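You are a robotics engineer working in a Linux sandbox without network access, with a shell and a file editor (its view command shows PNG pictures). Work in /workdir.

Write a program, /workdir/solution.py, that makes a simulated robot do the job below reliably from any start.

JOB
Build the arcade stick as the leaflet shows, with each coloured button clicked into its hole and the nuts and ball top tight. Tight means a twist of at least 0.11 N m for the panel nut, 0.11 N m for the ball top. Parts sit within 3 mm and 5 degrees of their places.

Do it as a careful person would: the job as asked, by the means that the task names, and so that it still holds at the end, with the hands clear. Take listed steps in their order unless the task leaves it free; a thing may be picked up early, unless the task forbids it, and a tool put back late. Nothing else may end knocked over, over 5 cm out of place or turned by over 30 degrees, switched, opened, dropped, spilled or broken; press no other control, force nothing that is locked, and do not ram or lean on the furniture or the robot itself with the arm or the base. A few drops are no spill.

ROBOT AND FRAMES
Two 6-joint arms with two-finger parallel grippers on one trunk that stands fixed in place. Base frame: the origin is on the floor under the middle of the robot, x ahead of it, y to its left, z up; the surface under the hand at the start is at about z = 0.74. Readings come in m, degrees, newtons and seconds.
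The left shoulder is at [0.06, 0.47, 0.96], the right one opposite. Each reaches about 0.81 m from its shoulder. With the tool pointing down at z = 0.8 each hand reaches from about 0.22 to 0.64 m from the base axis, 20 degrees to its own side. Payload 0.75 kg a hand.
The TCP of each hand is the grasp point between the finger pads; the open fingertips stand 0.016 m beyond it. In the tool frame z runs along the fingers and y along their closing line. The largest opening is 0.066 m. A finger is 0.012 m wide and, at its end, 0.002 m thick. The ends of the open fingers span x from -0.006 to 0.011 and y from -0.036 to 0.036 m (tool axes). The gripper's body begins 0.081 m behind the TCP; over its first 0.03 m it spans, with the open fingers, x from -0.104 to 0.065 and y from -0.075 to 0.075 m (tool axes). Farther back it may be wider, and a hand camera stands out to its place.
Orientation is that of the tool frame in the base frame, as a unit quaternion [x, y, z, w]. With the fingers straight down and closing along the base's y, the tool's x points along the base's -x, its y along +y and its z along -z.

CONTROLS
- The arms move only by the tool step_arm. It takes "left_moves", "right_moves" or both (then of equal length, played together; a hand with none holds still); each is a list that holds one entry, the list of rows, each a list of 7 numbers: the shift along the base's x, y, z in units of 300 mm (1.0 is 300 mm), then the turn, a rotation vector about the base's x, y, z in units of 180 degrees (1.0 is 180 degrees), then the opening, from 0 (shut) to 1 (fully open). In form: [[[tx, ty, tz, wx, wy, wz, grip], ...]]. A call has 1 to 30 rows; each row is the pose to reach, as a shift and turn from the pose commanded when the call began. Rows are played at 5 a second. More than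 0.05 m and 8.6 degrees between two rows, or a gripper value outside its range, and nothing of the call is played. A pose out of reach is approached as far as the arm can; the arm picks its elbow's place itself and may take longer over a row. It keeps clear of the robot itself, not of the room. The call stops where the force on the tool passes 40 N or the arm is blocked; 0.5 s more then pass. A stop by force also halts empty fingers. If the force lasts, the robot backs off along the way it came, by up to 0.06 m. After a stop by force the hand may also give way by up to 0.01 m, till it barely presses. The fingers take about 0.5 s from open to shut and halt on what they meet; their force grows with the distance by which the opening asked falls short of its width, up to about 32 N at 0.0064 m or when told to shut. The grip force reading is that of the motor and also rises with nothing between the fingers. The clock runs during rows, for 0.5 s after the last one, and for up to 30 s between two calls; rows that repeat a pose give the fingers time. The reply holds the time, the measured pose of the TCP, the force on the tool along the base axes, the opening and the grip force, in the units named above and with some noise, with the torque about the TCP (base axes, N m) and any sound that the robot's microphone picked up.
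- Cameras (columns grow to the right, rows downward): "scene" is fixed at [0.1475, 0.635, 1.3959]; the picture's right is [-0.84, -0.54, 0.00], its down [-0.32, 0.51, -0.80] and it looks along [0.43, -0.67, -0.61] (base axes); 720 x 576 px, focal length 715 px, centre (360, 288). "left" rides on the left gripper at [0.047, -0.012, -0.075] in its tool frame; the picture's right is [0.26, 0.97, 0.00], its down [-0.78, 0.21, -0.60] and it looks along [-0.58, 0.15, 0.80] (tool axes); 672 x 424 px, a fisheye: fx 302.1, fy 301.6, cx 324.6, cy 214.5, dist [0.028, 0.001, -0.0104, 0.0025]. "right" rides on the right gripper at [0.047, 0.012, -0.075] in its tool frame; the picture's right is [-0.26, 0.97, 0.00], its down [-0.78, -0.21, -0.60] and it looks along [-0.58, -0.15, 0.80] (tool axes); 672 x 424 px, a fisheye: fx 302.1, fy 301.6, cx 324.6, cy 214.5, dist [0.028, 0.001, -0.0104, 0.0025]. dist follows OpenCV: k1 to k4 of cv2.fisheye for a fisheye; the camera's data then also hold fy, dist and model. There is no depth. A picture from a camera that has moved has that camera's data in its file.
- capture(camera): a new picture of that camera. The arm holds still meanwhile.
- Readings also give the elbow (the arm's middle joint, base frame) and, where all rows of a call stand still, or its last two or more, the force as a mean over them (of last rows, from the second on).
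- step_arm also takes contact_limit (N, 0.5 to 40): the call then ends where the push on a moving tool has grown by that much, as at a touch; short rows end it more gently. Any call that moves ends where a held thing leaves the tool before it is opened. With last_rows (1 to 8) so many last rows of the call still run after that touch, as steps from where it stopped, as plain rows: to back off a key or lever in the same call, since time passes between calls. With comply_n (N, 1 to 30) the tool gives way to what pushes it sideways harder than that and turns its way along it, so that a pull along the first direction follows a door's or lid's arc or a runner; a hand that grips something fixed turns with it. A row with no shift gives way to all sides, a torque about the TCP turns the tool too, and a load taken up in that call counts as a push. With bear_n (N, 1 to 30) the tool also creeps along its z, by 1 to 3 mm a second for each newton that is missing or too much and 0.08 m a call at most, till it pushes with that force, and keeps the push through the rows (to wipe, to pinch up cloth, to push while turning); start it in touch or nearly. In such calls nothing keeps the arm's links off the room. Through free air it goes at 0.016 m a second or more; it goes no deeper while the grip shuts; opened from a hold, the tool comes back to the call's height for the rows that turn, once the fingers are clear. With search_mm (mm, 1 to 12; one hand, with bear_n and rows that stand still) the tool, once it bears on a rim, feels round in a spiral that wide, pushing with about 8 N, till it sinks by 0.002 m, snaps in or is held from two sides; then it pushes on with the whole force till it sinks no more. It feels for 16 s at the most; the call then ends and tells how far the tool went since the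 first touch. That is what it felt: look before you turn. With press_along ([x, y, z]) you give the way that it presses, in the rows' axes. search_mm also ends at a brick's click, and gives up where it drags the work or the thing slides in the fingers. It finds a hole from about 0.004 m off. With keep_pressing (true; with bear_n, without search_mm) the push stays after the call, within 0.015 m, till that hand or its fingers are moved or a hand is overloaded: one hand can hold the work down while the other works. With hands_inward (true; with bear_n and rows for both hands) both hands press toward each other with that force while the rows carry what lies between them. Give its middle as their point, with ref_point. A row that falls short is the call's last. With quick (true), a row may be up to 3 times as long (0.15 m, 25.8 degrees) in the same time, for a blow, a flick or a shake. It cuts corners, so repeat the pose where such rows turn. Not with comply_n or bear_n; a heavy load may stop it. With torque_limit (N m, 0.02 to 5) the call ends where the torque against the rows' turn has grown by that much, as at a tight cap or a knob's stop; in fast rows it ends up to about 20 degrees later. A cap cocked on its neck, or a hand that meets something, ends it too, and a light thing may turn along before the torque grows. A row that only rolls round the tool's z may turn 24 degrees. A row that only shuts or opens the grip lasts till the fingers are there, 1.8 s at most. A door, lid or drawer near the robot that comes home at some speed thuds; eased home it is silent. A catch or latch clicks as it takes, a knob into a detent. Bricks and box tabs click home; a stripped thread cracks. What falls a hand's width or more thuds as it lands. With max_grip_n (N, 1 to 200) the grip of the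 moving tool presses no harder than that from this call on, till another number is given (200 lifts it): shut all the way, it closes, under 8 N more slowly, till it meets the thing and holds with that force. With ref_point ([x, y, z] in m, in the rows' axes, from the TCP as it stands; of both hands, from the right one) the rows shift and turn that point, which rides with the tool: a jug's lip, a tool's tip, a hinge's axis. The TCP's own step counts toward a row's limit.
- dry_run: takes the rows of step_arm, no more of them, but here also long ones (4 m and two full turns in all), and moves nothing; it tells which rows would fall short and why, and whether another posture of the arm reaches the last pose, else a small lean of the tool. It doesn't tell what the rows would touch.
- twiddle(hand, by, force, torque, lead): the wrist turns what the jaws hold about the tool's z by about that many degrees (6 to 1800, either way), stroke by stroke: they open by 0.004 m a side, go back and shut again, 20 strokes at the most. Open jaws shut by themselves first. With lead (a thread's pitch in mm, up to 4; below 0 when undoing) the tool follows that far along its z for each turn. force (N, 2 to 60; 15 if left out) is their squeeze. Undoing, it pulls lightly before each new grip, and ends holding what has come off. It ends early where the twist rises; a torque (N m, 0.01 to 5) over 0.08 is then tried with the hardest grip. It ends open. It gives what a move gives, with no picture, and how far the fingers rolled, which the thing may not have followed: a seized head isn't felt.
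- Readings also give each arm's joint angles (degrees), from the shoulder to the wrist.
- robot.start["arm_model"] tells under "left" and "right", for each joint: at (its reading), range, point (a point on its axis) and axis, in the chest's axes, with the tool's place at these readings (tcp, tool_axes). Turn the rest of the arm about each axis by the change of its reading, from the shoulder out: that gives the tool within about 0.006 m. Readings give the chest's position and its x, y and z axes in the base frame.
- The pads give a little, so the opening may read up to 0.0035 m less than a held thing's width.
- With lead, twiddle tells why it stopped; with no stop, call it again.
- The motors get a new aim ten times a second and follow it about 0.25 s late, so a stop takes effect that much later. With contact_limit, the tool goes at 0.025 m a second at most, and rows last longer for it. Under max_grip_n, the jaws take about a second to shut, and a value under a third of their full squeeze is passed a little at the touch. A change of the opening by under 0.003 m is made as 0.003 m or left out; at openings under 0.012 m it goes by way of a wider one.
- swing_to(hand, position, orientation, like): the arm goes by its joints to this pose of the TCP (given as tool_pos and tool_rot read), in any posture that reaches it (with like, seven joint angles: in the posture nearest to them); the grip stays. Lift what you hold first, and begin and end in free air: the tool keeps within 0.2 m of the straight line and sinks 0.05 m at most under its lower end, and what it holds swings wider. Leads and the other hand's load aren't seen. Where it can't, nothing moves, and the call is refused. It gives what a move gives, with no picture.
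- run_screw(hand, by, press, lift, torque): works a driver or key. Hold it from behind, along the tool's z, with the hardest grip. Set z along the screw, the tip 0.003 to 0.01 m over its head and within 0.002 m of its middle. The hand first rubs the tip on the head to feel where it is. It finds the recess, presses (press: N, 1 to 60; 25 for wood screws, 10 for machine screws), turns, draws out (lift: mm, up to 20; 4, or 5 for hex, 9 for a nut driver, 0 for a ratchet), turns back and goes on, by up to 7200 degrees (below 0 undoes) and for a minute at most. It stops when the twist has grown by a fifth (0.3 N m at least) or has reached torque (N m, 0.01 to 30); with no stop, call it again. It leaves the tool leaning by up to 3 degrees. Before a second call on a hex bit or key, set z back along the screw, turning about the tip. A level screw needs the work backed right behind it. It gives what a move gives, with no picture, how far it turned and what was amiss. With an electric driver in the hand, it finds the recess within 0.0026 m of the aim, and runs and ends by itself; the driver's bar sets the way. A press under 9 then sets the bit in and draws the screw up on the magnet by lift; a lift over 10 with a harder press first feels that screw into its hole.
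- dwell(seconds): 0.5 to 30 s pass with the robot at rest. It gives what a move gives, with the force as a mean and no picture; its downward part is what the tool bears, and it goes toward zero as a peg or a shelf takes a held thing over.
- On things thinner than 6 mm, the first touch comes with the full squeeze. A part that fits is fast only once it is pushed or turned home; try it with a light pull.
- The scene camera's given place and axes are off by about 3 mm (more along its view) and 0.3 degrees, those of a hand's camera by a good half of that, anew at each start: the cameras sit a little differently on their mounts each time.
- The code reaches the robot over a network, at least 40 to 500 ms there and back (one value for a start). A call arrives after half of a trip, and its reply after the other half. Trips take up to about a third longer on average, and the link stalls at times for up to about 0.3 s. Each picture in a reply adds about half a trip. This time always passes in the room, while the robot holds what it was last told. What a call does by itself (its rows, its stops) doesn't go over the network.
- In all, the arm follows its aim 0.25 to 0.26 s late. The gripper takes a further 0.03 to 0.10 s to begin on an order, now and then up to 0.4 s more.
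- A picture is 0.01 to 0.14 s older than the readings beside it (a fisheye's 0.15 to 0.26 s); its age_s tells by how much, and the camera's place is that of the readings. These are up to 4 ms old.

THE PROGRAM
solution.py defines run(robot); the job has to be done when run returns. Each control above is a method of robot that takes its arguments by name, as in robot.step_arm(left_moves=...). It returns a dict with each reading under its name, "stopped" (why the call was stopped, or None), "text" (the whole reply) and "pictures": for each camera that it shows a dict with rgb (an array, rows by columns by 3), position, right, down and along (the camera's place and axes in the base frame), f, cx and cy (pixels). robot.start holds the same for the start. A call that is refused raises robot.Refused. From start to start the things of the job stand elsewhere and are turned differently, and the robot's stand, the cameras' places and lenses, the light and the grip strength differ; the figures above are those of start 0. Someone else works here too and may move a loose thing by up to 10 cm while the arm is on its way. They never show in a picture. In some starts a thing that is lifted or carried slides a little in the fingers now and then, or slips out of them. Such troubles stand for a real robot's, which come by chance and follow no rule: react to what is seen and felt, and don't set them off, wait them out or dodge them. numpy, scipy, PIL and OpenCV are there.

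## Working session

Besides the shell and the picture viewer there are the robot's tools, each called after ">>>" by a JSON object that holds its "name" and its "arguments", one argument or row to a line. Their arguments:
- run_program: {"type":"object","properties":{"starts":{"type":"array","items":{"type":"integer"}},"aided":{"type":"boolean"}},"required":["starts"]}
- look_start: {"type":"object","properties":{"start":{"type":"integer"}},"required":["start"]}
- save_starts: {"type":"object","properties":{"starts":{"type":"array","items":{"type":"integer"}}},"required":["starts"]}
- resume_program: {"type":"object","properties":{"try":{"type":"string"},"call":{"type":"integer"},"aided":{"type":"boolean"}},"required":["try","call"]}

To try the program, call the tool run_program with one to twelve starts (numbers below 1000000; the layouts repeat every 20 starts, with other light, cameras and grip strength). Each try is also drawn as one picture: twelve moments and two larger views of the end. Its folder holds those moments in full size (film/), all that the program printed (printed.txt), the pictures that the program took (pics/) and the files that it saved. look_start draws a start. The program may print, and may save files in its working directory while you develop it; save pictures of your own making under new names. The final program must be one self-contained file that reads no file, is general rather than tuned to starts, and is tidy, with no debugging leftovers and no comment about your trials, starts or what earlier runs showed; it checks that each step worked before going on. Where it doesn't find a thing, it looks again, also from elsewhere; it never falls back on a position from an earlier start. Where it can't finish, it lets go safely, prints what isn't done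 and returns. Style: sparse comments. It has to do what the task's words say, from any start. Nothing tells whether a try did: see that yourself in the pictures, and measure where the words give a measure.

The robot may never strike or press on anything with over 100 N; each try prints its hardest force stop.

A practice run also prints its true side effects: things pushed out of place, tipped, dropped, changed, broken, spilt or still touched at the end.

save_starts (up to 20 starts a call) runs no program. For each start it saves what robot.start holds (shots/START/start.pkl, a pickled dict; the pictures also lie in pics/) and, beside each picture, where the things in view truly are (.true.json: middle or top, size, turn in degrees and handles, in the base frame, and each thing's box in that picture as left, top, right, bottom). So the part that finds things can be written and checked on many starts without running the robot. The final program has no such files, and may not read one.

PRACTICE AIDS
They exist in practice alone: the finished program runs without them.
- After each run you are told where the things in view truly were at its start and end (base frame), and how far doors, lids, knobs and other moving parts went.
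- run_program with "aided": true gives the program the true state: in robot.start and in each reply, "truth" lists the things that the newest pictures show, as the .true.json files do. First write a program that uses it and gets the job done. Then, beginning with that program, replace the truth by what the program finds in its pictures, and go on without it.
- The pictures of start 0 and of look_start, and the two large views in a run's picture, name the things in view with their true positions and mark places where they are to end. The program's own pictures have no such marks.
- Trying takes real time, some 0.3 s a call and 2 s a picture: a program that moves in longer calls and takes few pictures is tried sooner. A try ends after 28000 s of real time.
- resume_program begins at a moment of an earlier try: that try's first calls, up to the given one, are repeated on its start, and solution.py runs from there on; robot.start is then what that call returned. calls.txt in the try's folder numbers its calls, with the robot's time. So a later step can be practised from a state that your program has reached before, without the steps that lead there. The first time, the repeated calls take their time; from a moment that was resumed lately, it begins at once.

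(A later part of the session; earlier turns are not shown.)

```bash
cd /workdir/dev; grep -vE "settle|look|refit|sink" ../runs/025*/out.txt | cut -c1-230 ; tail -5 ../runs/025*/printed.txt
```

```text
382    SHOT released [  2.    70.   841.12] [0. 0. 1.]
382 19 45.00000000000001
387    SHOT  [  2.    70.   841.12] [0. 0. 1.]
391 stroke True start [-0.11 -1.38 -2.56] shut [ 0.12 -1.49 -2.18] 0.0 end [-1.63  0.93 -2.37  0.04  0.29  0.36] [-4.38 -8.13  0.54] [0.08, -0.01, 0.07] 13.6
393    SHOT 0 [  2.    70.   841.12] [0. 0. 1.]
396 stroke True start [ 0.76 -1.04 -1.78] shut [ 0.57 -0.86 -2.09] 0.0 end [-1.72  0.43 -1.87 -0.19  0.36  0.16] [-4.69 -7.68  0.97] [0.08, -0.03, 0.09] 16.1
399 stroke True start [ 0.31 -1.58 -2.55] shut [-0.25 -0.55 -1.47] 0.0 end [-1.63  0.02 -1.76 -0.25  0.44  0.06] [-4.66 -8.22  0.81] [0.08, -0.01, 0.08] 14.1
402 stroke True start [ 1.26 -1.14 -2.58] shut [ 1.34 -0.42 -1.62] 0.0 end [-0.56  0.18 -1.48 -0.07  0.35 -0.05] [-4.38 -7.79  0.78] [0.04, -0.07, 0.1] 16.3
404    SHOT 3 [  2.    70.   841.12] [0. 0. 1.]
407 stroke True start [-0.11 -1.27 -3.15] shut [ 0.42 -0.83 -1.78] 0.0 end [-2.18  0.49 -2.26 -0.13  0.4   0.37] [-4.78 -8.57  0.77] [0.1, 0.0, 0.07] 15.7
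410 stroke True start [ 0.59 -0.93 -2.08] shut [ 0.61 -1.03 -1.69] 0.0 end [-1.47  1.07 -2.27 -0.22  0.35  0.27] [-4.2  -7.63  0.74] [0.03, -0.05, 0.05] 14.7
413 stroke True start [ 0.37 -1.31 -3.36] shut [ 0.37 -1.46 -2.06] 0.0 end [-1.74  0.81 -2.29 -0.12  0.46  0.16] [-4.7  -7.8   0.94] [0.06, -0.02, 0.07] 15.5
415    SHOT 6 [  2.    70.   841.12] [0. 0. 1.]
418 stroke True start [ 0.76 -1.72 -2.65] shut [ 0.25 -1.06 -1.78] 0.0 end [-1.37  0.07 -1.67 -0.38  0.39 -0.2 ] [-4.94 -7.76  1.1 ] [0.06, -0.05, 0.07] 16.3
421 stroke True start [ 0.36 -0.74 -1.98] shut [ 0.55 -1.12 -1.59] 0.0 end [-1.42 -0.05 -1.96 -0.12  0.38 -0.13] [-4.37 -7.68  0.7 ] [0.07, -0.08, 0.08] 14.2
424 stroke True start [ 0.77 -1.51 -3.35] shut [ 0.88 -0.86 -2.09] 0.0 end [-1.16  0.29 -1.26 -0.04  0.32  0.  ] [-4.67 -8.47  0.95] [0.05, -0.03, 0.06] 15.8
426    SHOT 9 [  2.    70.   841.12] [0. 0. 1.]
429 stroke True start [ 0.67 -1.03 -2.78] shut [ 0.87 -1.26 -1.67] 0.0 end [-1.63  1.23 -2.27 -0.19  0.37  0.42] [-4.39 -7.87  0.31] [0.08, -0.02, 0.12] 15.7
432 stroke True start [ 0.86 -0.56 -1.77] shut [ 0.45 -0.05 -1.37] 0.0 end [-1.06  0.81 -2.38 -0.08  0.37  0.26] [-4.29 -7.91  0.77] [0.15, -0.03, 0.06] 15.6
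435 stroke True start [ 0.37 -1.14 -2.96] shut [ 0.25 -1.21 -1.67] 0.0 end [-1.39  0.25 -2.66 -0.11  0.49 -0.04] [-4.02 -7.4   0.64] [0.07, 0.01, 0.08] 16.1
437    SHOT 12 [  2.    70.   841.12] [0. 0. 1.]
440 stroke True start [ 0.39 -1.48 -2.46] shut [ 0.81 -1.14 -1.8 ] 0.0 end [-1.99  0.68 -2.26 -0.03  0.47  0.36] [-4.46 -8.19  1.21] [0.12, 0.01, 0.03] 16.4
443 stroke True start [ 0.4  -1.48 -2.07] shut [ 0.19 -1.23 -1.58] 0.0 end [-0.85  0.39 -1.86 -0.01  0.17 -0.12] [-2.06 -4.    0.82] [0.09, 0.0, 0.05] 14.3
446 stroke True start [ 0.32 -1.67 -2.55] shut [ 0.95 -1.39 -1.88] 0.0 end [-0.76  0.08 -2.15 -0.12  0.34  0.1 ] [-4.54 -7.64  0.61] [0.08, -0.02, 0.07] 16.0
448    SHOT 15 [  2.    70.   841.12] [0. 0. 1.]
451 stroke True start [ 0.56 -1.72 -3.16] shut [ 0.98 -1.36 -1.78] 0.0 end [-1.34  0.41 -2.27 -0.1   0.41 -0.01] [-2.38 -4.22  0.76] [-0.02, 0.01, 0.02] 15.1
454 stroke True start [-0.1  -1.53 -2.36] shut [-0.24 -1.15 -2.87] 0.0 end [-1.33  0.55 -2.17 -0.14  0.34  0.21] [-4.53 -7.96  0.97] [0.1, -0.01, 0.08] 15.6
457 stroke True start [ 0.84 -0.67 -2.58] shut [ 0.82 -0.83 -2.28] 0.0 end [-1.46  0.6  -2.26 -0.14  0.48  0.32] [-4.11 -7.99  0.55] [0.07, 0.0, 0.07] 15.7
459    SHOT 18 [  2.    70.   841.12] [0. 0. 1.]
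462 stroke True start [ 0.2  -1.01 -2.07] shut [-0.14 -0.55 -1.38] 0.0 end [-2.34  0.73 -2.07 -0.17  0.45  0.15] [-4.54 -8.06  1.04] [0.11, 0.02, 0.06] 15.7
465 stroke True start [ 0.27 -1.7  -2.83] shut [ 0.45 -0.79 -2.18] 0.0 end [-1.22  0.45 -1.26  0.01  0.23  0.03] [-3.72 -6.59  1.04] [-0.06, 0.03, -0.04] 14.0
468 stroke True start [ 0.78 -0.77 -2.49] shut [ 0.46 -0.37 -2.1 ] 0.0 end [-0.93  0.55 -2.28 -0.16  0.37  0.27] [-4.36 -8.4   0.91] [0.1, -0.03, 0.06] 14.8
470    SHOT 21 [  2.    70.   841.12] [0. 0. 1.]
473 stroke True start [ 0.67 -1.5  -3.35] shut [ 0.46 -0.95 -1.97] 0.0 end [-1.12 -0.36 -2.17 -0.34  0.46  0.16] [-4.96 -8.15  0.78] [0.08, -0.02, 0.09] 14.3
476 stroke True start [ 0.38 -0.86 -1.48] shut [-0.01 -0.75 -1.37] 0.0 end [-1.24  0.11 -1.56 -0.01  0.44  0.1 ] [-4.36 -8.11  0.69] [0.08, -0.08, 0.12] 14.5
479 stroke True start [ 0.44 -1.34 -3.64] shut [ 0.99 -1.15 -1.8 ] 0.0 end [-1.42 -0.04 -2.07 -0.19  0.45  0.05] [-4.19 -7.85  0.54] [0.08, -0.05, 0.05] 13.9
481    SHOT 24 [  2.    70.   841.12] [0. 0. 1.]
484 stroke True start [ 0.67 -1.21 -2.77] shut [ 0.9  -1.18 -2.88] 0.0 end [-1.92  0.94 -3.27 -0.09  0.43  0.13] [-3.2  -5.63  0.97] [0.06, 0.02, 0.12] 14.8
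487 stroke True start [ 1.   -1.51 -2.38] shut [ 1.48 -1.35 -2.08] 0.0 end [-1.12  0.14 -1.17 -0.11  0.42  0.27] [-5.02 -8.04  0.78] [0.1, -0.04, 0.09] 13.9
490 stroke True start [ 0.57 -1.52 -2.47] shut [ 0.55 -0.64 -1.88] 0.0 end [-1.52  0.25 -2.06 -0.22  0.37  0.04] [-4.34 -8.07  0.79] [0.07, -0.03, 0.1] 15.7
492    SHOT 27 [  2.    70.   841.12] [0. 0. 1.]
495 stroke True start [ 0.07 -1.95 -3.02] shut [ 0.9  -1.3  -2.36] 0.0 end [-1.66  0.28 -2.06 -0.17  0.5  -0.05] [-4.23 -7.85  0.58] [0.04, -0.02, 0.06] 15.4
498 stroke True start [ 0.68 -0.86 -2.09] shut [ 0.68 -1.18 -2.09] 0.0 end [-0.71  0.54 -1.87 -0.21  0.24  0.  ] [-4.04 -8.06  0.69] [0.06, -0.05, 0.11] 15.8
501 stroke True start [ 0.72 -1.51 -1.86] shut [ 0.52 -1.27 -2.28] 0.0 end [-1.51  0.27 -1.96  0.05  0.27  0.08] [-4.78 -7.99  0.76] [0.08, 0.01, 0.08] 14.4
503    SHOT 30 [  2.    70.   841.12] [0. 0. 1.]
506 stroke True start [ 0.37 -1.99 -3.05] shut [ 0.8  -1.34 -1.88] 0.0 end [-1.34  0.23 -2.97 -0.17  0.33  0.17] [-4.51 -7.88  0.65] [0.08, -0.05, 0.09] 15.6
509 stroke True start [-0.04 -0.85 -1.96] shut [ 0.66 -0.01 -1.28] 0.0 end [-2.03  1.11 -2.46 -0.07  0.29  0.43] [-4.35 -8.06  1.02] [0.06, -0.01, 0.06] 16.0
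512 stroke True start [ 0.56 -1.91 -2.94] shut [ 0.66 -0.75 -2.18] 0.0 end [-1.63  0.13 -1.56 -0.07  0.38 -0.18] [-4.38 -8.22  1.17] [0.09, -0.06, 0.09] 15.4
514    SHOT 33 [  2.    70.   841.12] [0. 0. 1.]
517 stroke True start [ 0.5  -1.49 -2.96] shut [ 0.29 -1.54 -1.78] 0.0 end [-1.61  0.14 -2.06  0.04  0.51  0.26] [-4.17 -7.49  1.17] [0.12, 0.01, 0.05] 14.5
520 stroke True start [-0.1  -0.97 -2.67] shut [ 0.12 -1.3  -1.68] 0.0 end [-0.88  0.77 -1.69 -0.04  0.32 -0.01] [-2.18 -4.35  1.03] [-0.08, 0.06, -0.07] 15.7
523 stroke True start [ 0.4  -1.51 -2.16] shut [ 0.41 -1.62 -1.78] 0.0 end [-1.44  0.23 -2.18 -0.08  0.44 -0.08] [-4.4 -8.1  0.6] [0.13, -0.03, 0.07] 15.2
525    SHOT 36 [  2.    70.   841.12] [0. 0. 1.]
528 stroke True start [ 0.05 -1.03 -2.55] shut [ 0.74 -0.79 -1.58] 0.0 end [-1.81 -0.04 -2.06 -0.3   0.4   0.09] [-4.19 -7.95  0.64] [0.08, -0.01, 0.05] 16.0
531 stroke True start [ 0.4  -1.75 -2.85] shut [ 1.07 -1.27 -1.97] 0.0 end [-1.83  0.84 -2.67 -0.08  0.41  0.37] [-4.45 -8.22  0.38] [0.1, -0.05, 0.08] 15.4
534 stroke True start [ 0.37 -1.32 -2.17] shut [ 0.38 -0.93 -1.67] 0.0 end [-1.02 -0.63 -2.63 -0.09  0.23 -0.08] [-4.56 -7.99  1.03] [0.11, 0.01, 0.07] 14.2
536    SHOT 39 [  2.    70.   841.12] [0. 0. 1.]
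539 stroke True start [ 0.28 -0.8  -2.27] shut [ 0.28 -0.91 -2.08] 0.0 end [-1.4   0.68 -2.18 -0.11  0.27  0.38] [-4.42 -8.04  1.16] [0.09, -0.01, 0.06] 13.8
542 stroke True start [ 0.28 -1.41 -3.25] shut [ 0.86 -0.89 -1.99] 0.0 end [-1.54  0.13 -2.66 -0.07  0.47  0.05] [-4.22 -7.79  0.66] [0.1, 0.01, 0.11] 15.7
545 stroke True start [ 0.06 -1.2  -2.94] shut [ 0.69 -0.83 -1.89] 0.0 end [-0.9   0.15 -1.56 -0.16  0.36 -0.1 ] [-4.03 -8.19  1.13] [0.07, -0.08, 0.09] 16.0
547    SHOT 42 [  2.    70.   841.12] [0. 0. 1.]
550 stroke True start [ 1.01 -1.32 -1.48] shut [ 0.77 -0.64 -0.98] 0.0 end [-1.81  0.45 -3.15  0.02  0.36  0.09] [-3.92 -6.6   0.52] [0.09, 0.04, 0.07] 15.2
553 stroke True start [ 0.2  -1.3  -2.27] shut [ 0.3  -1.44 -1.97] 0.0 end [-2.    0.55 -2.56 -0.16  0.4   0.21] [-4.53 -8.22  0.68] [0.13, 0.0, 0.05] 15.4
    arm.jaws(.044, rows=1); arm.move(shifted(arm.pose, .035 * EZ)); d.park(arm); d.travel(d.left, d.outward(d.left, (-.1, .16, .86), 50)); shot(d, d.left, p)
                                                                                                  ~~~~~~~~~^^^^^^^^^^^^^^^^^^^^^^^^^^^^^
  File "solution.py", line 1173, in outward
    raise Trouble('reach')
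<run_path>.Trouble: reach
```

```bash
cd /workdir/dev; ls; wc -l src/*.py; cat mk.sh; cat src/a_geom.py
```

```text
D15.pkl
D6.pkl
ba.py
ba2.pkl
ba2.py
cam.py
common.py
e1.py
e10.py
e11.py
e2.py
e3.py
e4.py
e5.py
e6.py
e7.py
e8.py
e9.py
explib.py
g.pkl
g2.pkl
g3_1.0.pkl
g3_2.0.pkl
g4.pkl
harness.py
kin.py
lib.py
mk.sh
mont.py
pf2.py
pfit.py
plt.py
poses15.pkl
poses6.pkl
poses6b.pkl
r1.py
r2.py
r3.py
r3a.py
r4.py
r4a.py
r5.py
r6.py
rl.py
show.py
src
src_v0
src_v1
t1.py
t10.py
t11.py
t12.py
t13.py
t14.py
t15.py
t16.py
t17.py
t18.py
t19.py
t2.py
t20.py
t21.py
t22.py
t23.py
t24.py
t25.py
t26.py
t27.py
t28.py
t29.py
t3.py
t30.py
t31.py
t32.py
t33.py
t34.py
t35.py
t36.py
t37.py
t38.py
t39.py
t4.py
t40.py
t41.py
t42.py
t43.py
t44.py
t45.py
t46.py
t47.py
t48.py
t49.py
t5.py
t6.py
t7.py
t8.py
t9.py
trk.py
truth.py
zoom.py
  436 src/a_geom.py
  290 src/b_arm.py
  135 src/c_kit.py
  118 src/d_plan.py
  121 src/f_cell.py
 1100 total
#!/bin/bash
cd /workdir/dev; cat src/[a-x]_*.py > lib.py; cat lib.py harness.py "$@" > /workdir/solution.py; echo "def note(*a): pass" >> lib.py
if [ -n "$CK" ]; then python3 -c "
import base64,zlib,sys,pickle
b=open('/workdir/runs/$CK','rb').read(); print('resume at call',pickle.loads(b)[0],file=sys.stderr); print('CK =',base64.b64encode(zlib.compress(b)))" >> /workdir/solution.py; fi
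python3 -m py_compile /workdir/solution.py
"""Builds the arcade stick. Places are in the kit frame: the base's axes, with x and y from the case's middle."""
import copy
import functools
import itertools

import cv2
import numpy as np
from scipy import ndimage
from scipy.spatial.transform import Rotation

MM = 1e-3
DEG = np.pi / 180
EX, EY, EZ = np.eye(3)
norm = np.linalg.norm


class Trouble(Exception):
    """A step did not work out."""


def rot(v):
    return cv2.Rodrigues(np.asarray(v, float))[0]


def rotvec(R):
    return Rotation.from_matrix(R).as_rotvec()


def unit(v):
    return v / np.maximum(norm(v, axis=-1, keepdims=True), 1e-12)


def frame(p=(0, 0, 0), R=np.eye(3)):
    T = np.eye(4)
    T[:3, :3], T[:3, 3] = R, p
    return T


def inv(T):
    return frame(-T[:3, :3].T @ T[:3, 3], T[:3, :3].T)


def apply(T, P):
    return np.asarray(P) @ T[:3, :3].T + T[:3, 3]


def moved(T, d, pivot=None):
    """T shifted by d[:3] and turned by d[3:] about the pivot, its own origin if none is given."""
    pivot = T[:3, 3] if pivot is None else pivot
    R = rot(d[3:])
    return frame(pivot + d[:3] + R @ (T[:3, 3] - pivot), R @ T[:3, :3])


def shifted(T, v):
    return frame(T[:3, 3] + v, T[:3, :3])


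def gap(A, B):
    return np.r_[A[:3, 3] - B[:3, 3], rotvec(A[:3, :3] @ B[:3, :3].T)]


def angle(a, b):
    return np.arccos(np.clip(unit(a) @ unit(b), -1, 1))


def wrap(a, period=2 * np.pi):
    return (a + period / 2) % period - period / 2


def heading(v):
    return np.arctan2(v[1], v[0])


def level(a):
    return np.array([np.cos(a), np.sin(a), 0.0])


def spread(shift, turn):
    """Covariance of a pose from its deviations in mm and degrees."""
    return np.diag(np.r_[np.broadcast_to(shift, 3) * MM, np.broadcast_to(turn, 3) * DEG] ** 2 + 1e-12)


class View:
    """A picture with its lens and its camera's pose."""

    def __init__(self, picture, pose):
        self.rgb, self.pose = picture['rgb'], pose
        self.focal = np.array([picture['f'], picture.get('fy', picture['f'])])
        self.centre = np.array([picture['cx'], picture['cy']])
        self.dist = picture['dist'] if picture.get('model') == 'fisheye' else None
        self.smooth = cv2.GaussianBlur(self.rgb.astype(np.float32) / 255, (0, 0), 0.8) ** 0.8
        self.gx = cv2.Sobel(self.smooth, cv2.CV_32F, 1, 0, scale=1 / 8)
        self.gy = cv2.Sobel(self.smooth, cv2.CV_32F, 0, 1, scale=1 / 8)
        self.free = np.zeros(self.rgb.shape[:2], bool)
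        self.free[3:-3, 3:-3] = True
        if self.dist is not None:
            v, u = np.indices(self.free.shape)
            self.free &= np.hypot(u - self.centre[0], v - self.centre[1]) < 325
        self.maps = {}

    @property
    def eye(self):
        return self.pose[:3, 3]

    def bend(self, t):
        return np.polyval(list(self.dist[::-1]) + [1], t * t)

    def project(self, P):
        q = (np.asarray(P) - self.eye) @ self.pose[:3, :3]
        if self.dist is None:
            return q[..., :2] / np.maximum(q[..., 2:], 1e-3) * self.focal + self.centre
        r = np.maximum(norm(q[..., :2], axis=-1), 1e-9)
        t = np.arctan2(r, q[..., 2])
        return q[..., :2] * (t * self.bend(np.minimum(t, 1.4)) / r)[..., None] * self.focal + self.centre

    def ray(self, uv):
        m = (np.asarray(uv, float) - self.centre) / self.focal
        if self.dist is None:
            return unit(np.concatenate([m, np.ones_like(m[..., :1])], -1)) @ self.pose[:3, :3].T
        t = bent = norm(m, axis=-1, keepdims=True)
        for _ in range(5):
            t = bent / self.bend(t)
        return np.concatenate([unit(m) * np.sin(t), np.cos(t)], -1) @ self.pose[:3, :3].T

    def hit(self, uv, z):
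        d = self.ray(uv)
        return self.eye + d * ((z - self.eye[2]) / d[..., 2:])

    def shows(self, uv):
        h, w = self.free.shape
        i = np.round(uv).astype(int)
        return self.free[np.clip(i[..., 1], 0, h - 1), np.clip(i[..., 0], 0, w - 1)]

    @staticmethod
    def sample(image, uv):
        grid = uv.reshape(-1, uv.shape[-2], 2).astype(np.float32)
        return cv2.remap(image, grid, None, cv2.INTER_LINEAR).reshape(uv.shape[:-1] + image.shape[2:])

    def normals(self, P, T):
        uv = self.project(P)
        t = unit(self.project(P + T * 1e-4) - uv)
        return uv, np.stack([t[..., 1], -t[..., 0]], -1)

    def flow(self, P, pivot):
        """How the points move in the picture as their body shifts and turns about the pivot."""
        steps = [np.broadcast_to(e, P.shape) for e in np.eye(3)] + [np.cross(e, P - pivot) for e in np.eye(3)]
        return np.moveaxis(self.project(P + 1e-5 * np.array(steps)) - self.project(P), 0, -1) / 1e-5

    def edge_score(self, uv, n, blur):
        """How well edges with these normals show at these pixels."""
        if blur not in self.maps:
            xx, yy, xy = (self.gx ** 2).sum(2), (self.gy ** 2).sum(2), (self.gx * self.gy).sum(2)
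            size, way = np.sqrt(xx + yy), np.arctan2(2 * xy, xx - yy)
            size = np.clip((size - 0.008) / 0.045, 0, 1) * self.free
            maps = np.array([cv2.GaussianBlur(size * np.maximum(np.cos(way - np.float32(k * np.pi / 4)), 0) ** 4, (0, 0), blur)
                             for k in range(8)])
            self.maps[blur] = maps - 0.7 * maps.mean(0)
        h, w = self.free.shape
        i = (uv + 0.5).astype(np.int32)
        way = np.round(np.arctan2(n[..., 1], n[..., 0]) / (np.pi / 8)).astype(int) % 8
        return self.maps[blur][way, np.clip(i[..., 1], 0, h - 1), np.clip(i[..., 0], 0, w - 1)]

    def peaks(self, uv, n, reach):
        """Along each normal, at every half pixel: the exact place of an edge there, and its strength."""
        o = np.arange(-reach - 0.5, reach + 0.51, 0.5)
        line = uv[:, None] + o[:, None] * n[:, None]
        gx, gy = self.sample(self.gx, line), self.sample(self.gy, line)
        nx, ny = n[:, 0, None, None], n[:, 1, None, None]
        across, along = norm(gx * nx + gy * ny, axis=2), norm(gx * ny - gy * nx, axis=2)
        a, b, c = across[:, :-2], across[:, 1:-1], across[:, 2:]
        peak = (b >= a) & (b > c) & (b > 1.5 * along[:, 1:-1]) & (b > 0.01)
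        return o[1:-1] + peak * 0.25 * (a - c) / np.minimum(a - 2 * b + c, -1e-9), peak * b

    def find_edges(self, uv, n, reach):
        """Distance to the likeliest edge along each normal, and its weight."""
        off, size = self.peaks(uv, n, reach)
        best = np.arange(len(uv)), (np.sqrt(np.minimum(size, 0.12)) * np.exp(-0.5 * (off / (0.6 * reach)) ** 2)).argmax(1)
        return off[best], np.minimum(size[best] / 0.04, 1)


class Shape:
    """Edges, round sides and solid blocks of a body. Sizes are given in mm."""

    step = 1.2

    def __init__(self):
        self.P, self.T, self.W = np.zeros((0, 3)), np.zeros((0, 3)), np.zeros(0)
        self.boxes, self.drums, self.sides, self.balls = [], [], [], []

    def add(self, P, T, weight):
        self.P, self.T = np.vstack([self.P, P * MM]), np.vstack([self.T, np.broadcast_to(T, P.shape)])
        self.W = np.r_[self.W, np.full(len(P), weight)]

    def line(self, a, b, weight=1.0):
        a, b = np.array(a, float), np.array(b, float)
        n = max(2, int(norm(b - a) / self.step))
        self.add(a + (b - a) * ((np.arange(n) + 0.5) / n)[:, None], unit(b - a), weight)

    def loop(self, corners, z, weight=1.0):
        for a, b in zip(corners, corners[1:] + corners[:1]):
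            self.line((*a, z), (*b, z), weight)

    def circle(self, centre, r, weight=1.0, start=0.0, span=2 * np.pi):
        n = max(int(1.6 * span), int(r * span / self.step))
        a = start + span * (np.arange(n) + 0.5) / n
        self.add(np.array(centre) + r * np.c_[np.cos(a), np.sin(a), 0 * a], np.c_[-np.sin(a), np.cos(a), 0 * a], weight)

    def outline(self, x, y, z, r=0.0, weight=1.0):
        for k in range(2):
            self.line((x[k], y[0] + r, z), (x[k], y[1] - r, z), weight)
            self.line((x[0] + r, y[k], z), (x[1] - r, y[k], z), weight)
        if r > 2:
            for k, c in enumerate([(x[1] - r, y[1] - r), (x[0] + r, y[1] - r), (x[0] + r, y[0] + r), (x[1] - r, y[0] + r)]):
                self.circle((*c, z), r, weight, k * np.pi / 2, np.pi / 2)

    def solid(self, x, y, z):
        self.boxes.append(np.sort(np.array([x, y, z], float)).T * MM)

    def box(self, x, y, z, weight=1.0):
        self.solid(x, y, z)
        for h in z:
            self.outline(x, y, h, 0, weight)
        for c in itertools.product(x, y):
            self.line((*c, z[0]), (*c, z[1]), weight)

    def drum(self, r, z, at=(0, 0), rims=(1.0, 1.0), weight=1.0):
        self.drums.append(np.array([*at, r, *z]) * MM)
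        if weight:
            self.sides.append((self.drums[-1], weight))
        for h, w in zip(z, rims):
            if w:
                self.circle((*at, h), r, w)

    def bounds(self):
        corners = self.boxes + [[(x - r, y - r, z0), (x + r, y + r, z1)] for x, y, r, z0, z1 in self.drums]
        corners = np.vstack(corners + [[centre - r, centre + r] for centre, r in self.balls])
        return corners.min(0), corners.max(0)

    def edges(self, eye):
        """Points, tangents and weights of the edges, with the outlines of round parts as the eye sees them."""
        P, T, W = [self.P], [self.T], [self.W]
        for (x, y, r, z0, z1), weight in self.sides:
            d = eye[:2] - (x, y)
            if norm(d) > 1.2 * r:
                n = max(1, int((z1 - z0) / MM / self.step))
                for a in heading(d) + np.array([-1, 1]) * np.arccos(r / norm(d)):
                    P.append(r * level(a) + np.c_[np.full(n, x), np.full(n, y), z0 + (z1 - z0) * (np.arange(n) + 0.5) / n])
                    T.append(np.tile(EZ, (n, 1)))
                    W.append(np.full(n, weight))
        for centre, r in self.balls:
            d = eye - centre
            e1 = unit(np.cross(d, (0.3, 0.5, 0.1)))
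            e2, a, k = np.cross(unit(d), e1), np.arange(90)[:, None] * np.pi / 45, r * r / (d @ d)
            P.append(centre + k * d + r * np.sqrt(1 - k) * (np.cos(a) * e1 + np.sin(a) * e2))
            T.append(np.cos(a) * e2 - np.sin(a) * e1)
            W.append(np.ones(90))
        return np.vstack(P), np.vstack(T), np.concatenate(W)

    def hides(self, P, eye, grow=-0.3 * MM):
        """Which points lie behind the solids."""
        d = (eye - P)[:, None] + 1e-12
        hidden = np.zeros(len(P), bool)
        if self.boxes:
            B = np.array(self.boxes)
            a, b = (B[:, 0] - grow - P[:, None]) / d, (B[:, 1] + grow - P[:, None]) / d
            hidden |= (np.maximum(np.minimum(a, b).max(2), 0) < np.minimum(np.maximum(a, b).min(2), 1)).any(1)
        if self.drums:
            x, y, r, z0, z1 = np.array(self.drums).T
            px, py, dd = P[:, :1] - x, P[:, 1:2] - y, (d[..., :2] ** 2).sum(2)
            mid = -(px * d[..., 0] + py * d[..., 1]) / dd
            half = np.sqrt(np.maximum(mid ** 2 - (px ** 2 + py ** 2 - (r + grow) ** 2) / dd, 0))
            a, b = (z0 - grow - P[:, 2:]) / d[..., 2], (z1 + grow - P[:, 2:]) / d[..., 2]
            first = np.maximum(np.maximum(np.minimum(a, b), mid - half), 0)
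            hidden |= (first < np.minimum(np.minimum(np.maximum(a, b), mid + half), 1)).any(1)
        for centre, r in self.balls:
            t = np.clip(((centre - P) * d[:, 0]).sum(1) / (d[:, 0] ** 2).sum(1), 0, 1)
            hidden |= norm(P + t[:, None] * d[:, 0] - centre, axis=1) < r + grow
        return hidden

    def distance(self, P):
        """Distance of each point from the solids, below zero inside."""
        best = np.full(len(P), 1.0)
        parts = []
        if self.boxes:
            B = np.array(self.boxes)
            parts.append(np.maximum(B[:, 0] - P[:, None], P[:, None] - B[:, 1]))
        if self.drums:
            x, y, r, z0, z1 = np.array(self.drums).T
            parts.append(np.stack([np.hypot(P[:, :1] - x, P[:, 1:2] - y) - r, np.maximum(z0 - P[:, 2:], P[:, 2:] - z1)], -1))
        for out in parts:
            best = np.minimum(best, (norm(np.maximum(out, 0), axis=2) + np.minimum(out.max(2), 0)).min(1))
        for centre, r in self.balls:
            best = np.minimum(best, norm(P - centre, axis=1) - r)
        return best


class Thing:
    def __init__(self, kind, shape, pose, colour=None):
        self.kind, self.shape, self.pose, self.colour = kind, shape, pose, colour
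        self.fitted = False

    @property
    def at(self):
        return self.pose[:3, 3]

    @property
    def axis(self):
        return self.pose[:3, 2]

    def put(self, pose):
        other = copy.copy(self)
        other.pose = pose
        return other


def seen_edges(view, things, others=()):
    """The edges of the things that neither they, the others nor the fingers hide."""
    parts = []
    for thing in things:
        P, T, W = thing.shape.edges(apply(inv(thing.pose), view.eye))
        parts.append((apply(thing.pose, P), T @ thing.pose[:3, :3].T, W))
    P, T, W = (np.concatenate(x) for x in zip(*parts))
    uv = view.project(P)
    length = np.cumsum(np.minimum(norm(view.project(P + T * Shape.step * MM) - uv, axis=1) / 4, 1))
    keep = np.nonzero(view.shows(uv) & (np.diff(np.floor(length), prepend=0) > 0))[0]
    for group, grow in ((things, -0.3 * MM), (others, 0.7 * MM)):
        for thing in group:
            back = inv(thing.pose)
            keep = keep[~thing.shape.hides(apply(back, P[keep]), apply(back, view.eye), grow)]
    return P[keep], T[keep], W[keep]


class Fit:
    """The motion d about a pivot that lays model edges on those of the pictures."""

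    def __init__(self, views, sets, pivot, cov, d, reaches):
        self.pivot, prior = pivot, np.linalg.inv(cov)
        for reach in reaches:
            motion, rows = moved(np.eye(4), d, pivot), []
            for view, (P, T, W) in zip(views, sets):
                P = apply(motion, P)
                uv, n = view.normals(P, T @ motion[:3, :3].T)
                off, w = view.find_edges(uv, n, reach)
                rows.append((np.einsum('ij,ijk->ik', n, view.flow(P, pivot + d[:3])), off, w * W, W))
            J, off, w, W = (np.concatenate(x) for x in zip(*rows))
            step = np.zeros(6)
            for scale in (0.5, 0.35, 0.3):
                soft = w / (1 + ((off - J @ step) / (scale * reach)) ** 2) ** 2
                self.info = (J.T * soft) @ J
                step = np.linalg.solve(self.info + prior, (J.T * soft) @ off - prior @ d)
            d = d + step
        self.d, self.cov, self.count = d, np.linalg.inv(self.info + prior), W.sum()
        self.matched = (w * np.exp(-((off - J @ step) / 0.9) ** 2)).sum()
        self.share = self.matched / self.count
        self.merit = self.matched - 0.5 * d @ prior @ d
        self.unbiased = d + np.linalg.solve(self.info + np.linalg.inv(spread(30, 10)), prior @ d)


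def guesses(views, sets, pivot, cov, count):
    """The likeliest motions on a grid over the directions in which the picture is most in doubt."""
    sizes, axes = np.linalg.eigh(cov)
    root = axes * np.sqrt(np.maximum(sizes, 0))
    thin = max(1, sum(len(s[0]) for s in sets) // 350)
    data = [(view, *view.normals(P[::thin], T[::thin]), view.flow(P[::thin], pivot), W[::thin])
            for view, (P, T, W) in zip(views, sets)]
    A = np.vstack([np.einsum('ij,ijk->ik', n, flow) for _, _, n, flow, _ in data]) @ root
    _, pixels, ways = np.linalg.svd(A / np.sqrt(len(A)), full_matrices=False)
    for step in (1.5, 2.5, 4.0, 6.0):
        halves = (2.7 * pixels[:4] / step + 0.5).astype(int)
        if np.prod(2 * halves + 1) < 9000:
            break
    grid = np.stack(np.meshgrid(*[np.arange(-h, h + 1) for h in halves], indexing='ij'), -1) * step / pixels[:4]
    D = grid @ ways[:4] @ root.T
    score = sum(view.edge_score(uv + (D @ flow.reshape(-1, 6).T).reshape(D.shape[:-1] + (-1, 2)), n, max(1.5, 0.8 * step)) @ W
                for view, uv, n, flow, W in data)
    score = score * np.exp(-0.015 * (grid ** 2).sum(-1))
    peak = score == ndimage.maximum_filter(score, 3)
    return D[peak][np.argsort(-score[peak])[:count]], step


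def rivals(views, sets, pivot, cov, d, count=160, reach=16):
    """The best of many quick fits that start from around d."""
    motion, prior, rows = moved(np.eye(4), d, pivot), np.linalg.inv(cov), []
    thin = max(1, sum(len(s[0]) for s in sets) // 300)
    for view, (P, T, W) in zip(views, sets):
        P = apply(motion, P[::thin])
        uv, n = view.normals(P, T[::thin] @ motion[:3, :3].T)
        rows.append((np.einsum('ij,ijk->ik', n, view.flow(P, pivot + d[:3])), *view.peaks(uv, n, reach), thin * W[::thin]))
    J, off, size, W = (np.concatenate(x) for x in zip(*rows))
    size, outer, points = np.minimum(size / 0.04, 1), (J[:, :, None] * J[:, None]).reshape(-1, 36), np.arange(len(J))
    root = np.linalg.cholesky(np.linalg.inv(J.T @ J / len(J) / 5 ** 2 + prior))
    D = np.random.default_rng(0).normal(size=(count, 6)) @ root.T
    for blur in (2.5, 1.7, 1.1, 0.7):
        mass, pull = (ndimage.gaussian_filter1d(x, 2 * blur, mode='constant') * 5 * blur for x in (size, size * off))
        pull = pull / (mass + 1e-9)
        for _ in range(3):
            at = points, np.clip(np.round(2 * (D @ J.T + reach)).astype(int), 0, 4 * reach)
            w = W * np.minimum(mass[at], 1)
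            D = np.linalg.solve((w @ outer).reshape(-1, 6, 6) + prior, ((w * pull[at]) @ J - prior @ d)[..., None])[..., 0]
    merit = w.sum(1) - 0.5 * (((d + D) @ prior) * (d + D)).sum(1)
    best = []
    for k in np.argsort(-merit)[:30]:
        if all(np.abs(J @ (D[k] - other)).max() > 2 for other in best):
            best.append(D[k])
    return d + np.array(best[:3])


def align(views, things, cov, others=(), pivot=None, tries=3):
    """Fits things, as one rigid body, to the pictures; None where too little of them is in view."""
    pivot = things[0].at if pivot is None else pivot

    def edges(d):
        there = [t.put(moved(t.pose, d, pivot)) for t in things]
        back = inv(moved(np.eye(4), d, pivot))
        found = [(v, seen_edges(v, there, others)) for v in views]
        found = [(v, (apply(back, P), T @ back[:3, :3].T, W)) for v, (P, T, W) in found if len(P) > 5]
        return tuple(zip(*found)) if sum(len(s[0]) for _, s in found) > 15 else None

    def best_of(starts, reaches):
        return max((Fit(*data, pivot, cov, d, reaches) for d in starts), key=lambda f: f.merit)

    data = edges(np.zeros(6))
    if data is None:
        return None
    starts, step = guesses(*data, pivot, cov, tries)
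    best = best_of(starts, (2 * step + 1, step + 2, 3, 2))
    for _ in range(3):
        data = edges(best.d)
        if data is None:
            return None
        last = Fit(*data, pivot, cov, best.d, (3, 2, 2))
        best = best_of(rivals(*data, pivot, cov, last.d), (3, 2, 2))
        if best.merit < 1.02 * last.merit:
            return max(best, last, key=lambda f: f.merit)
    return best
```

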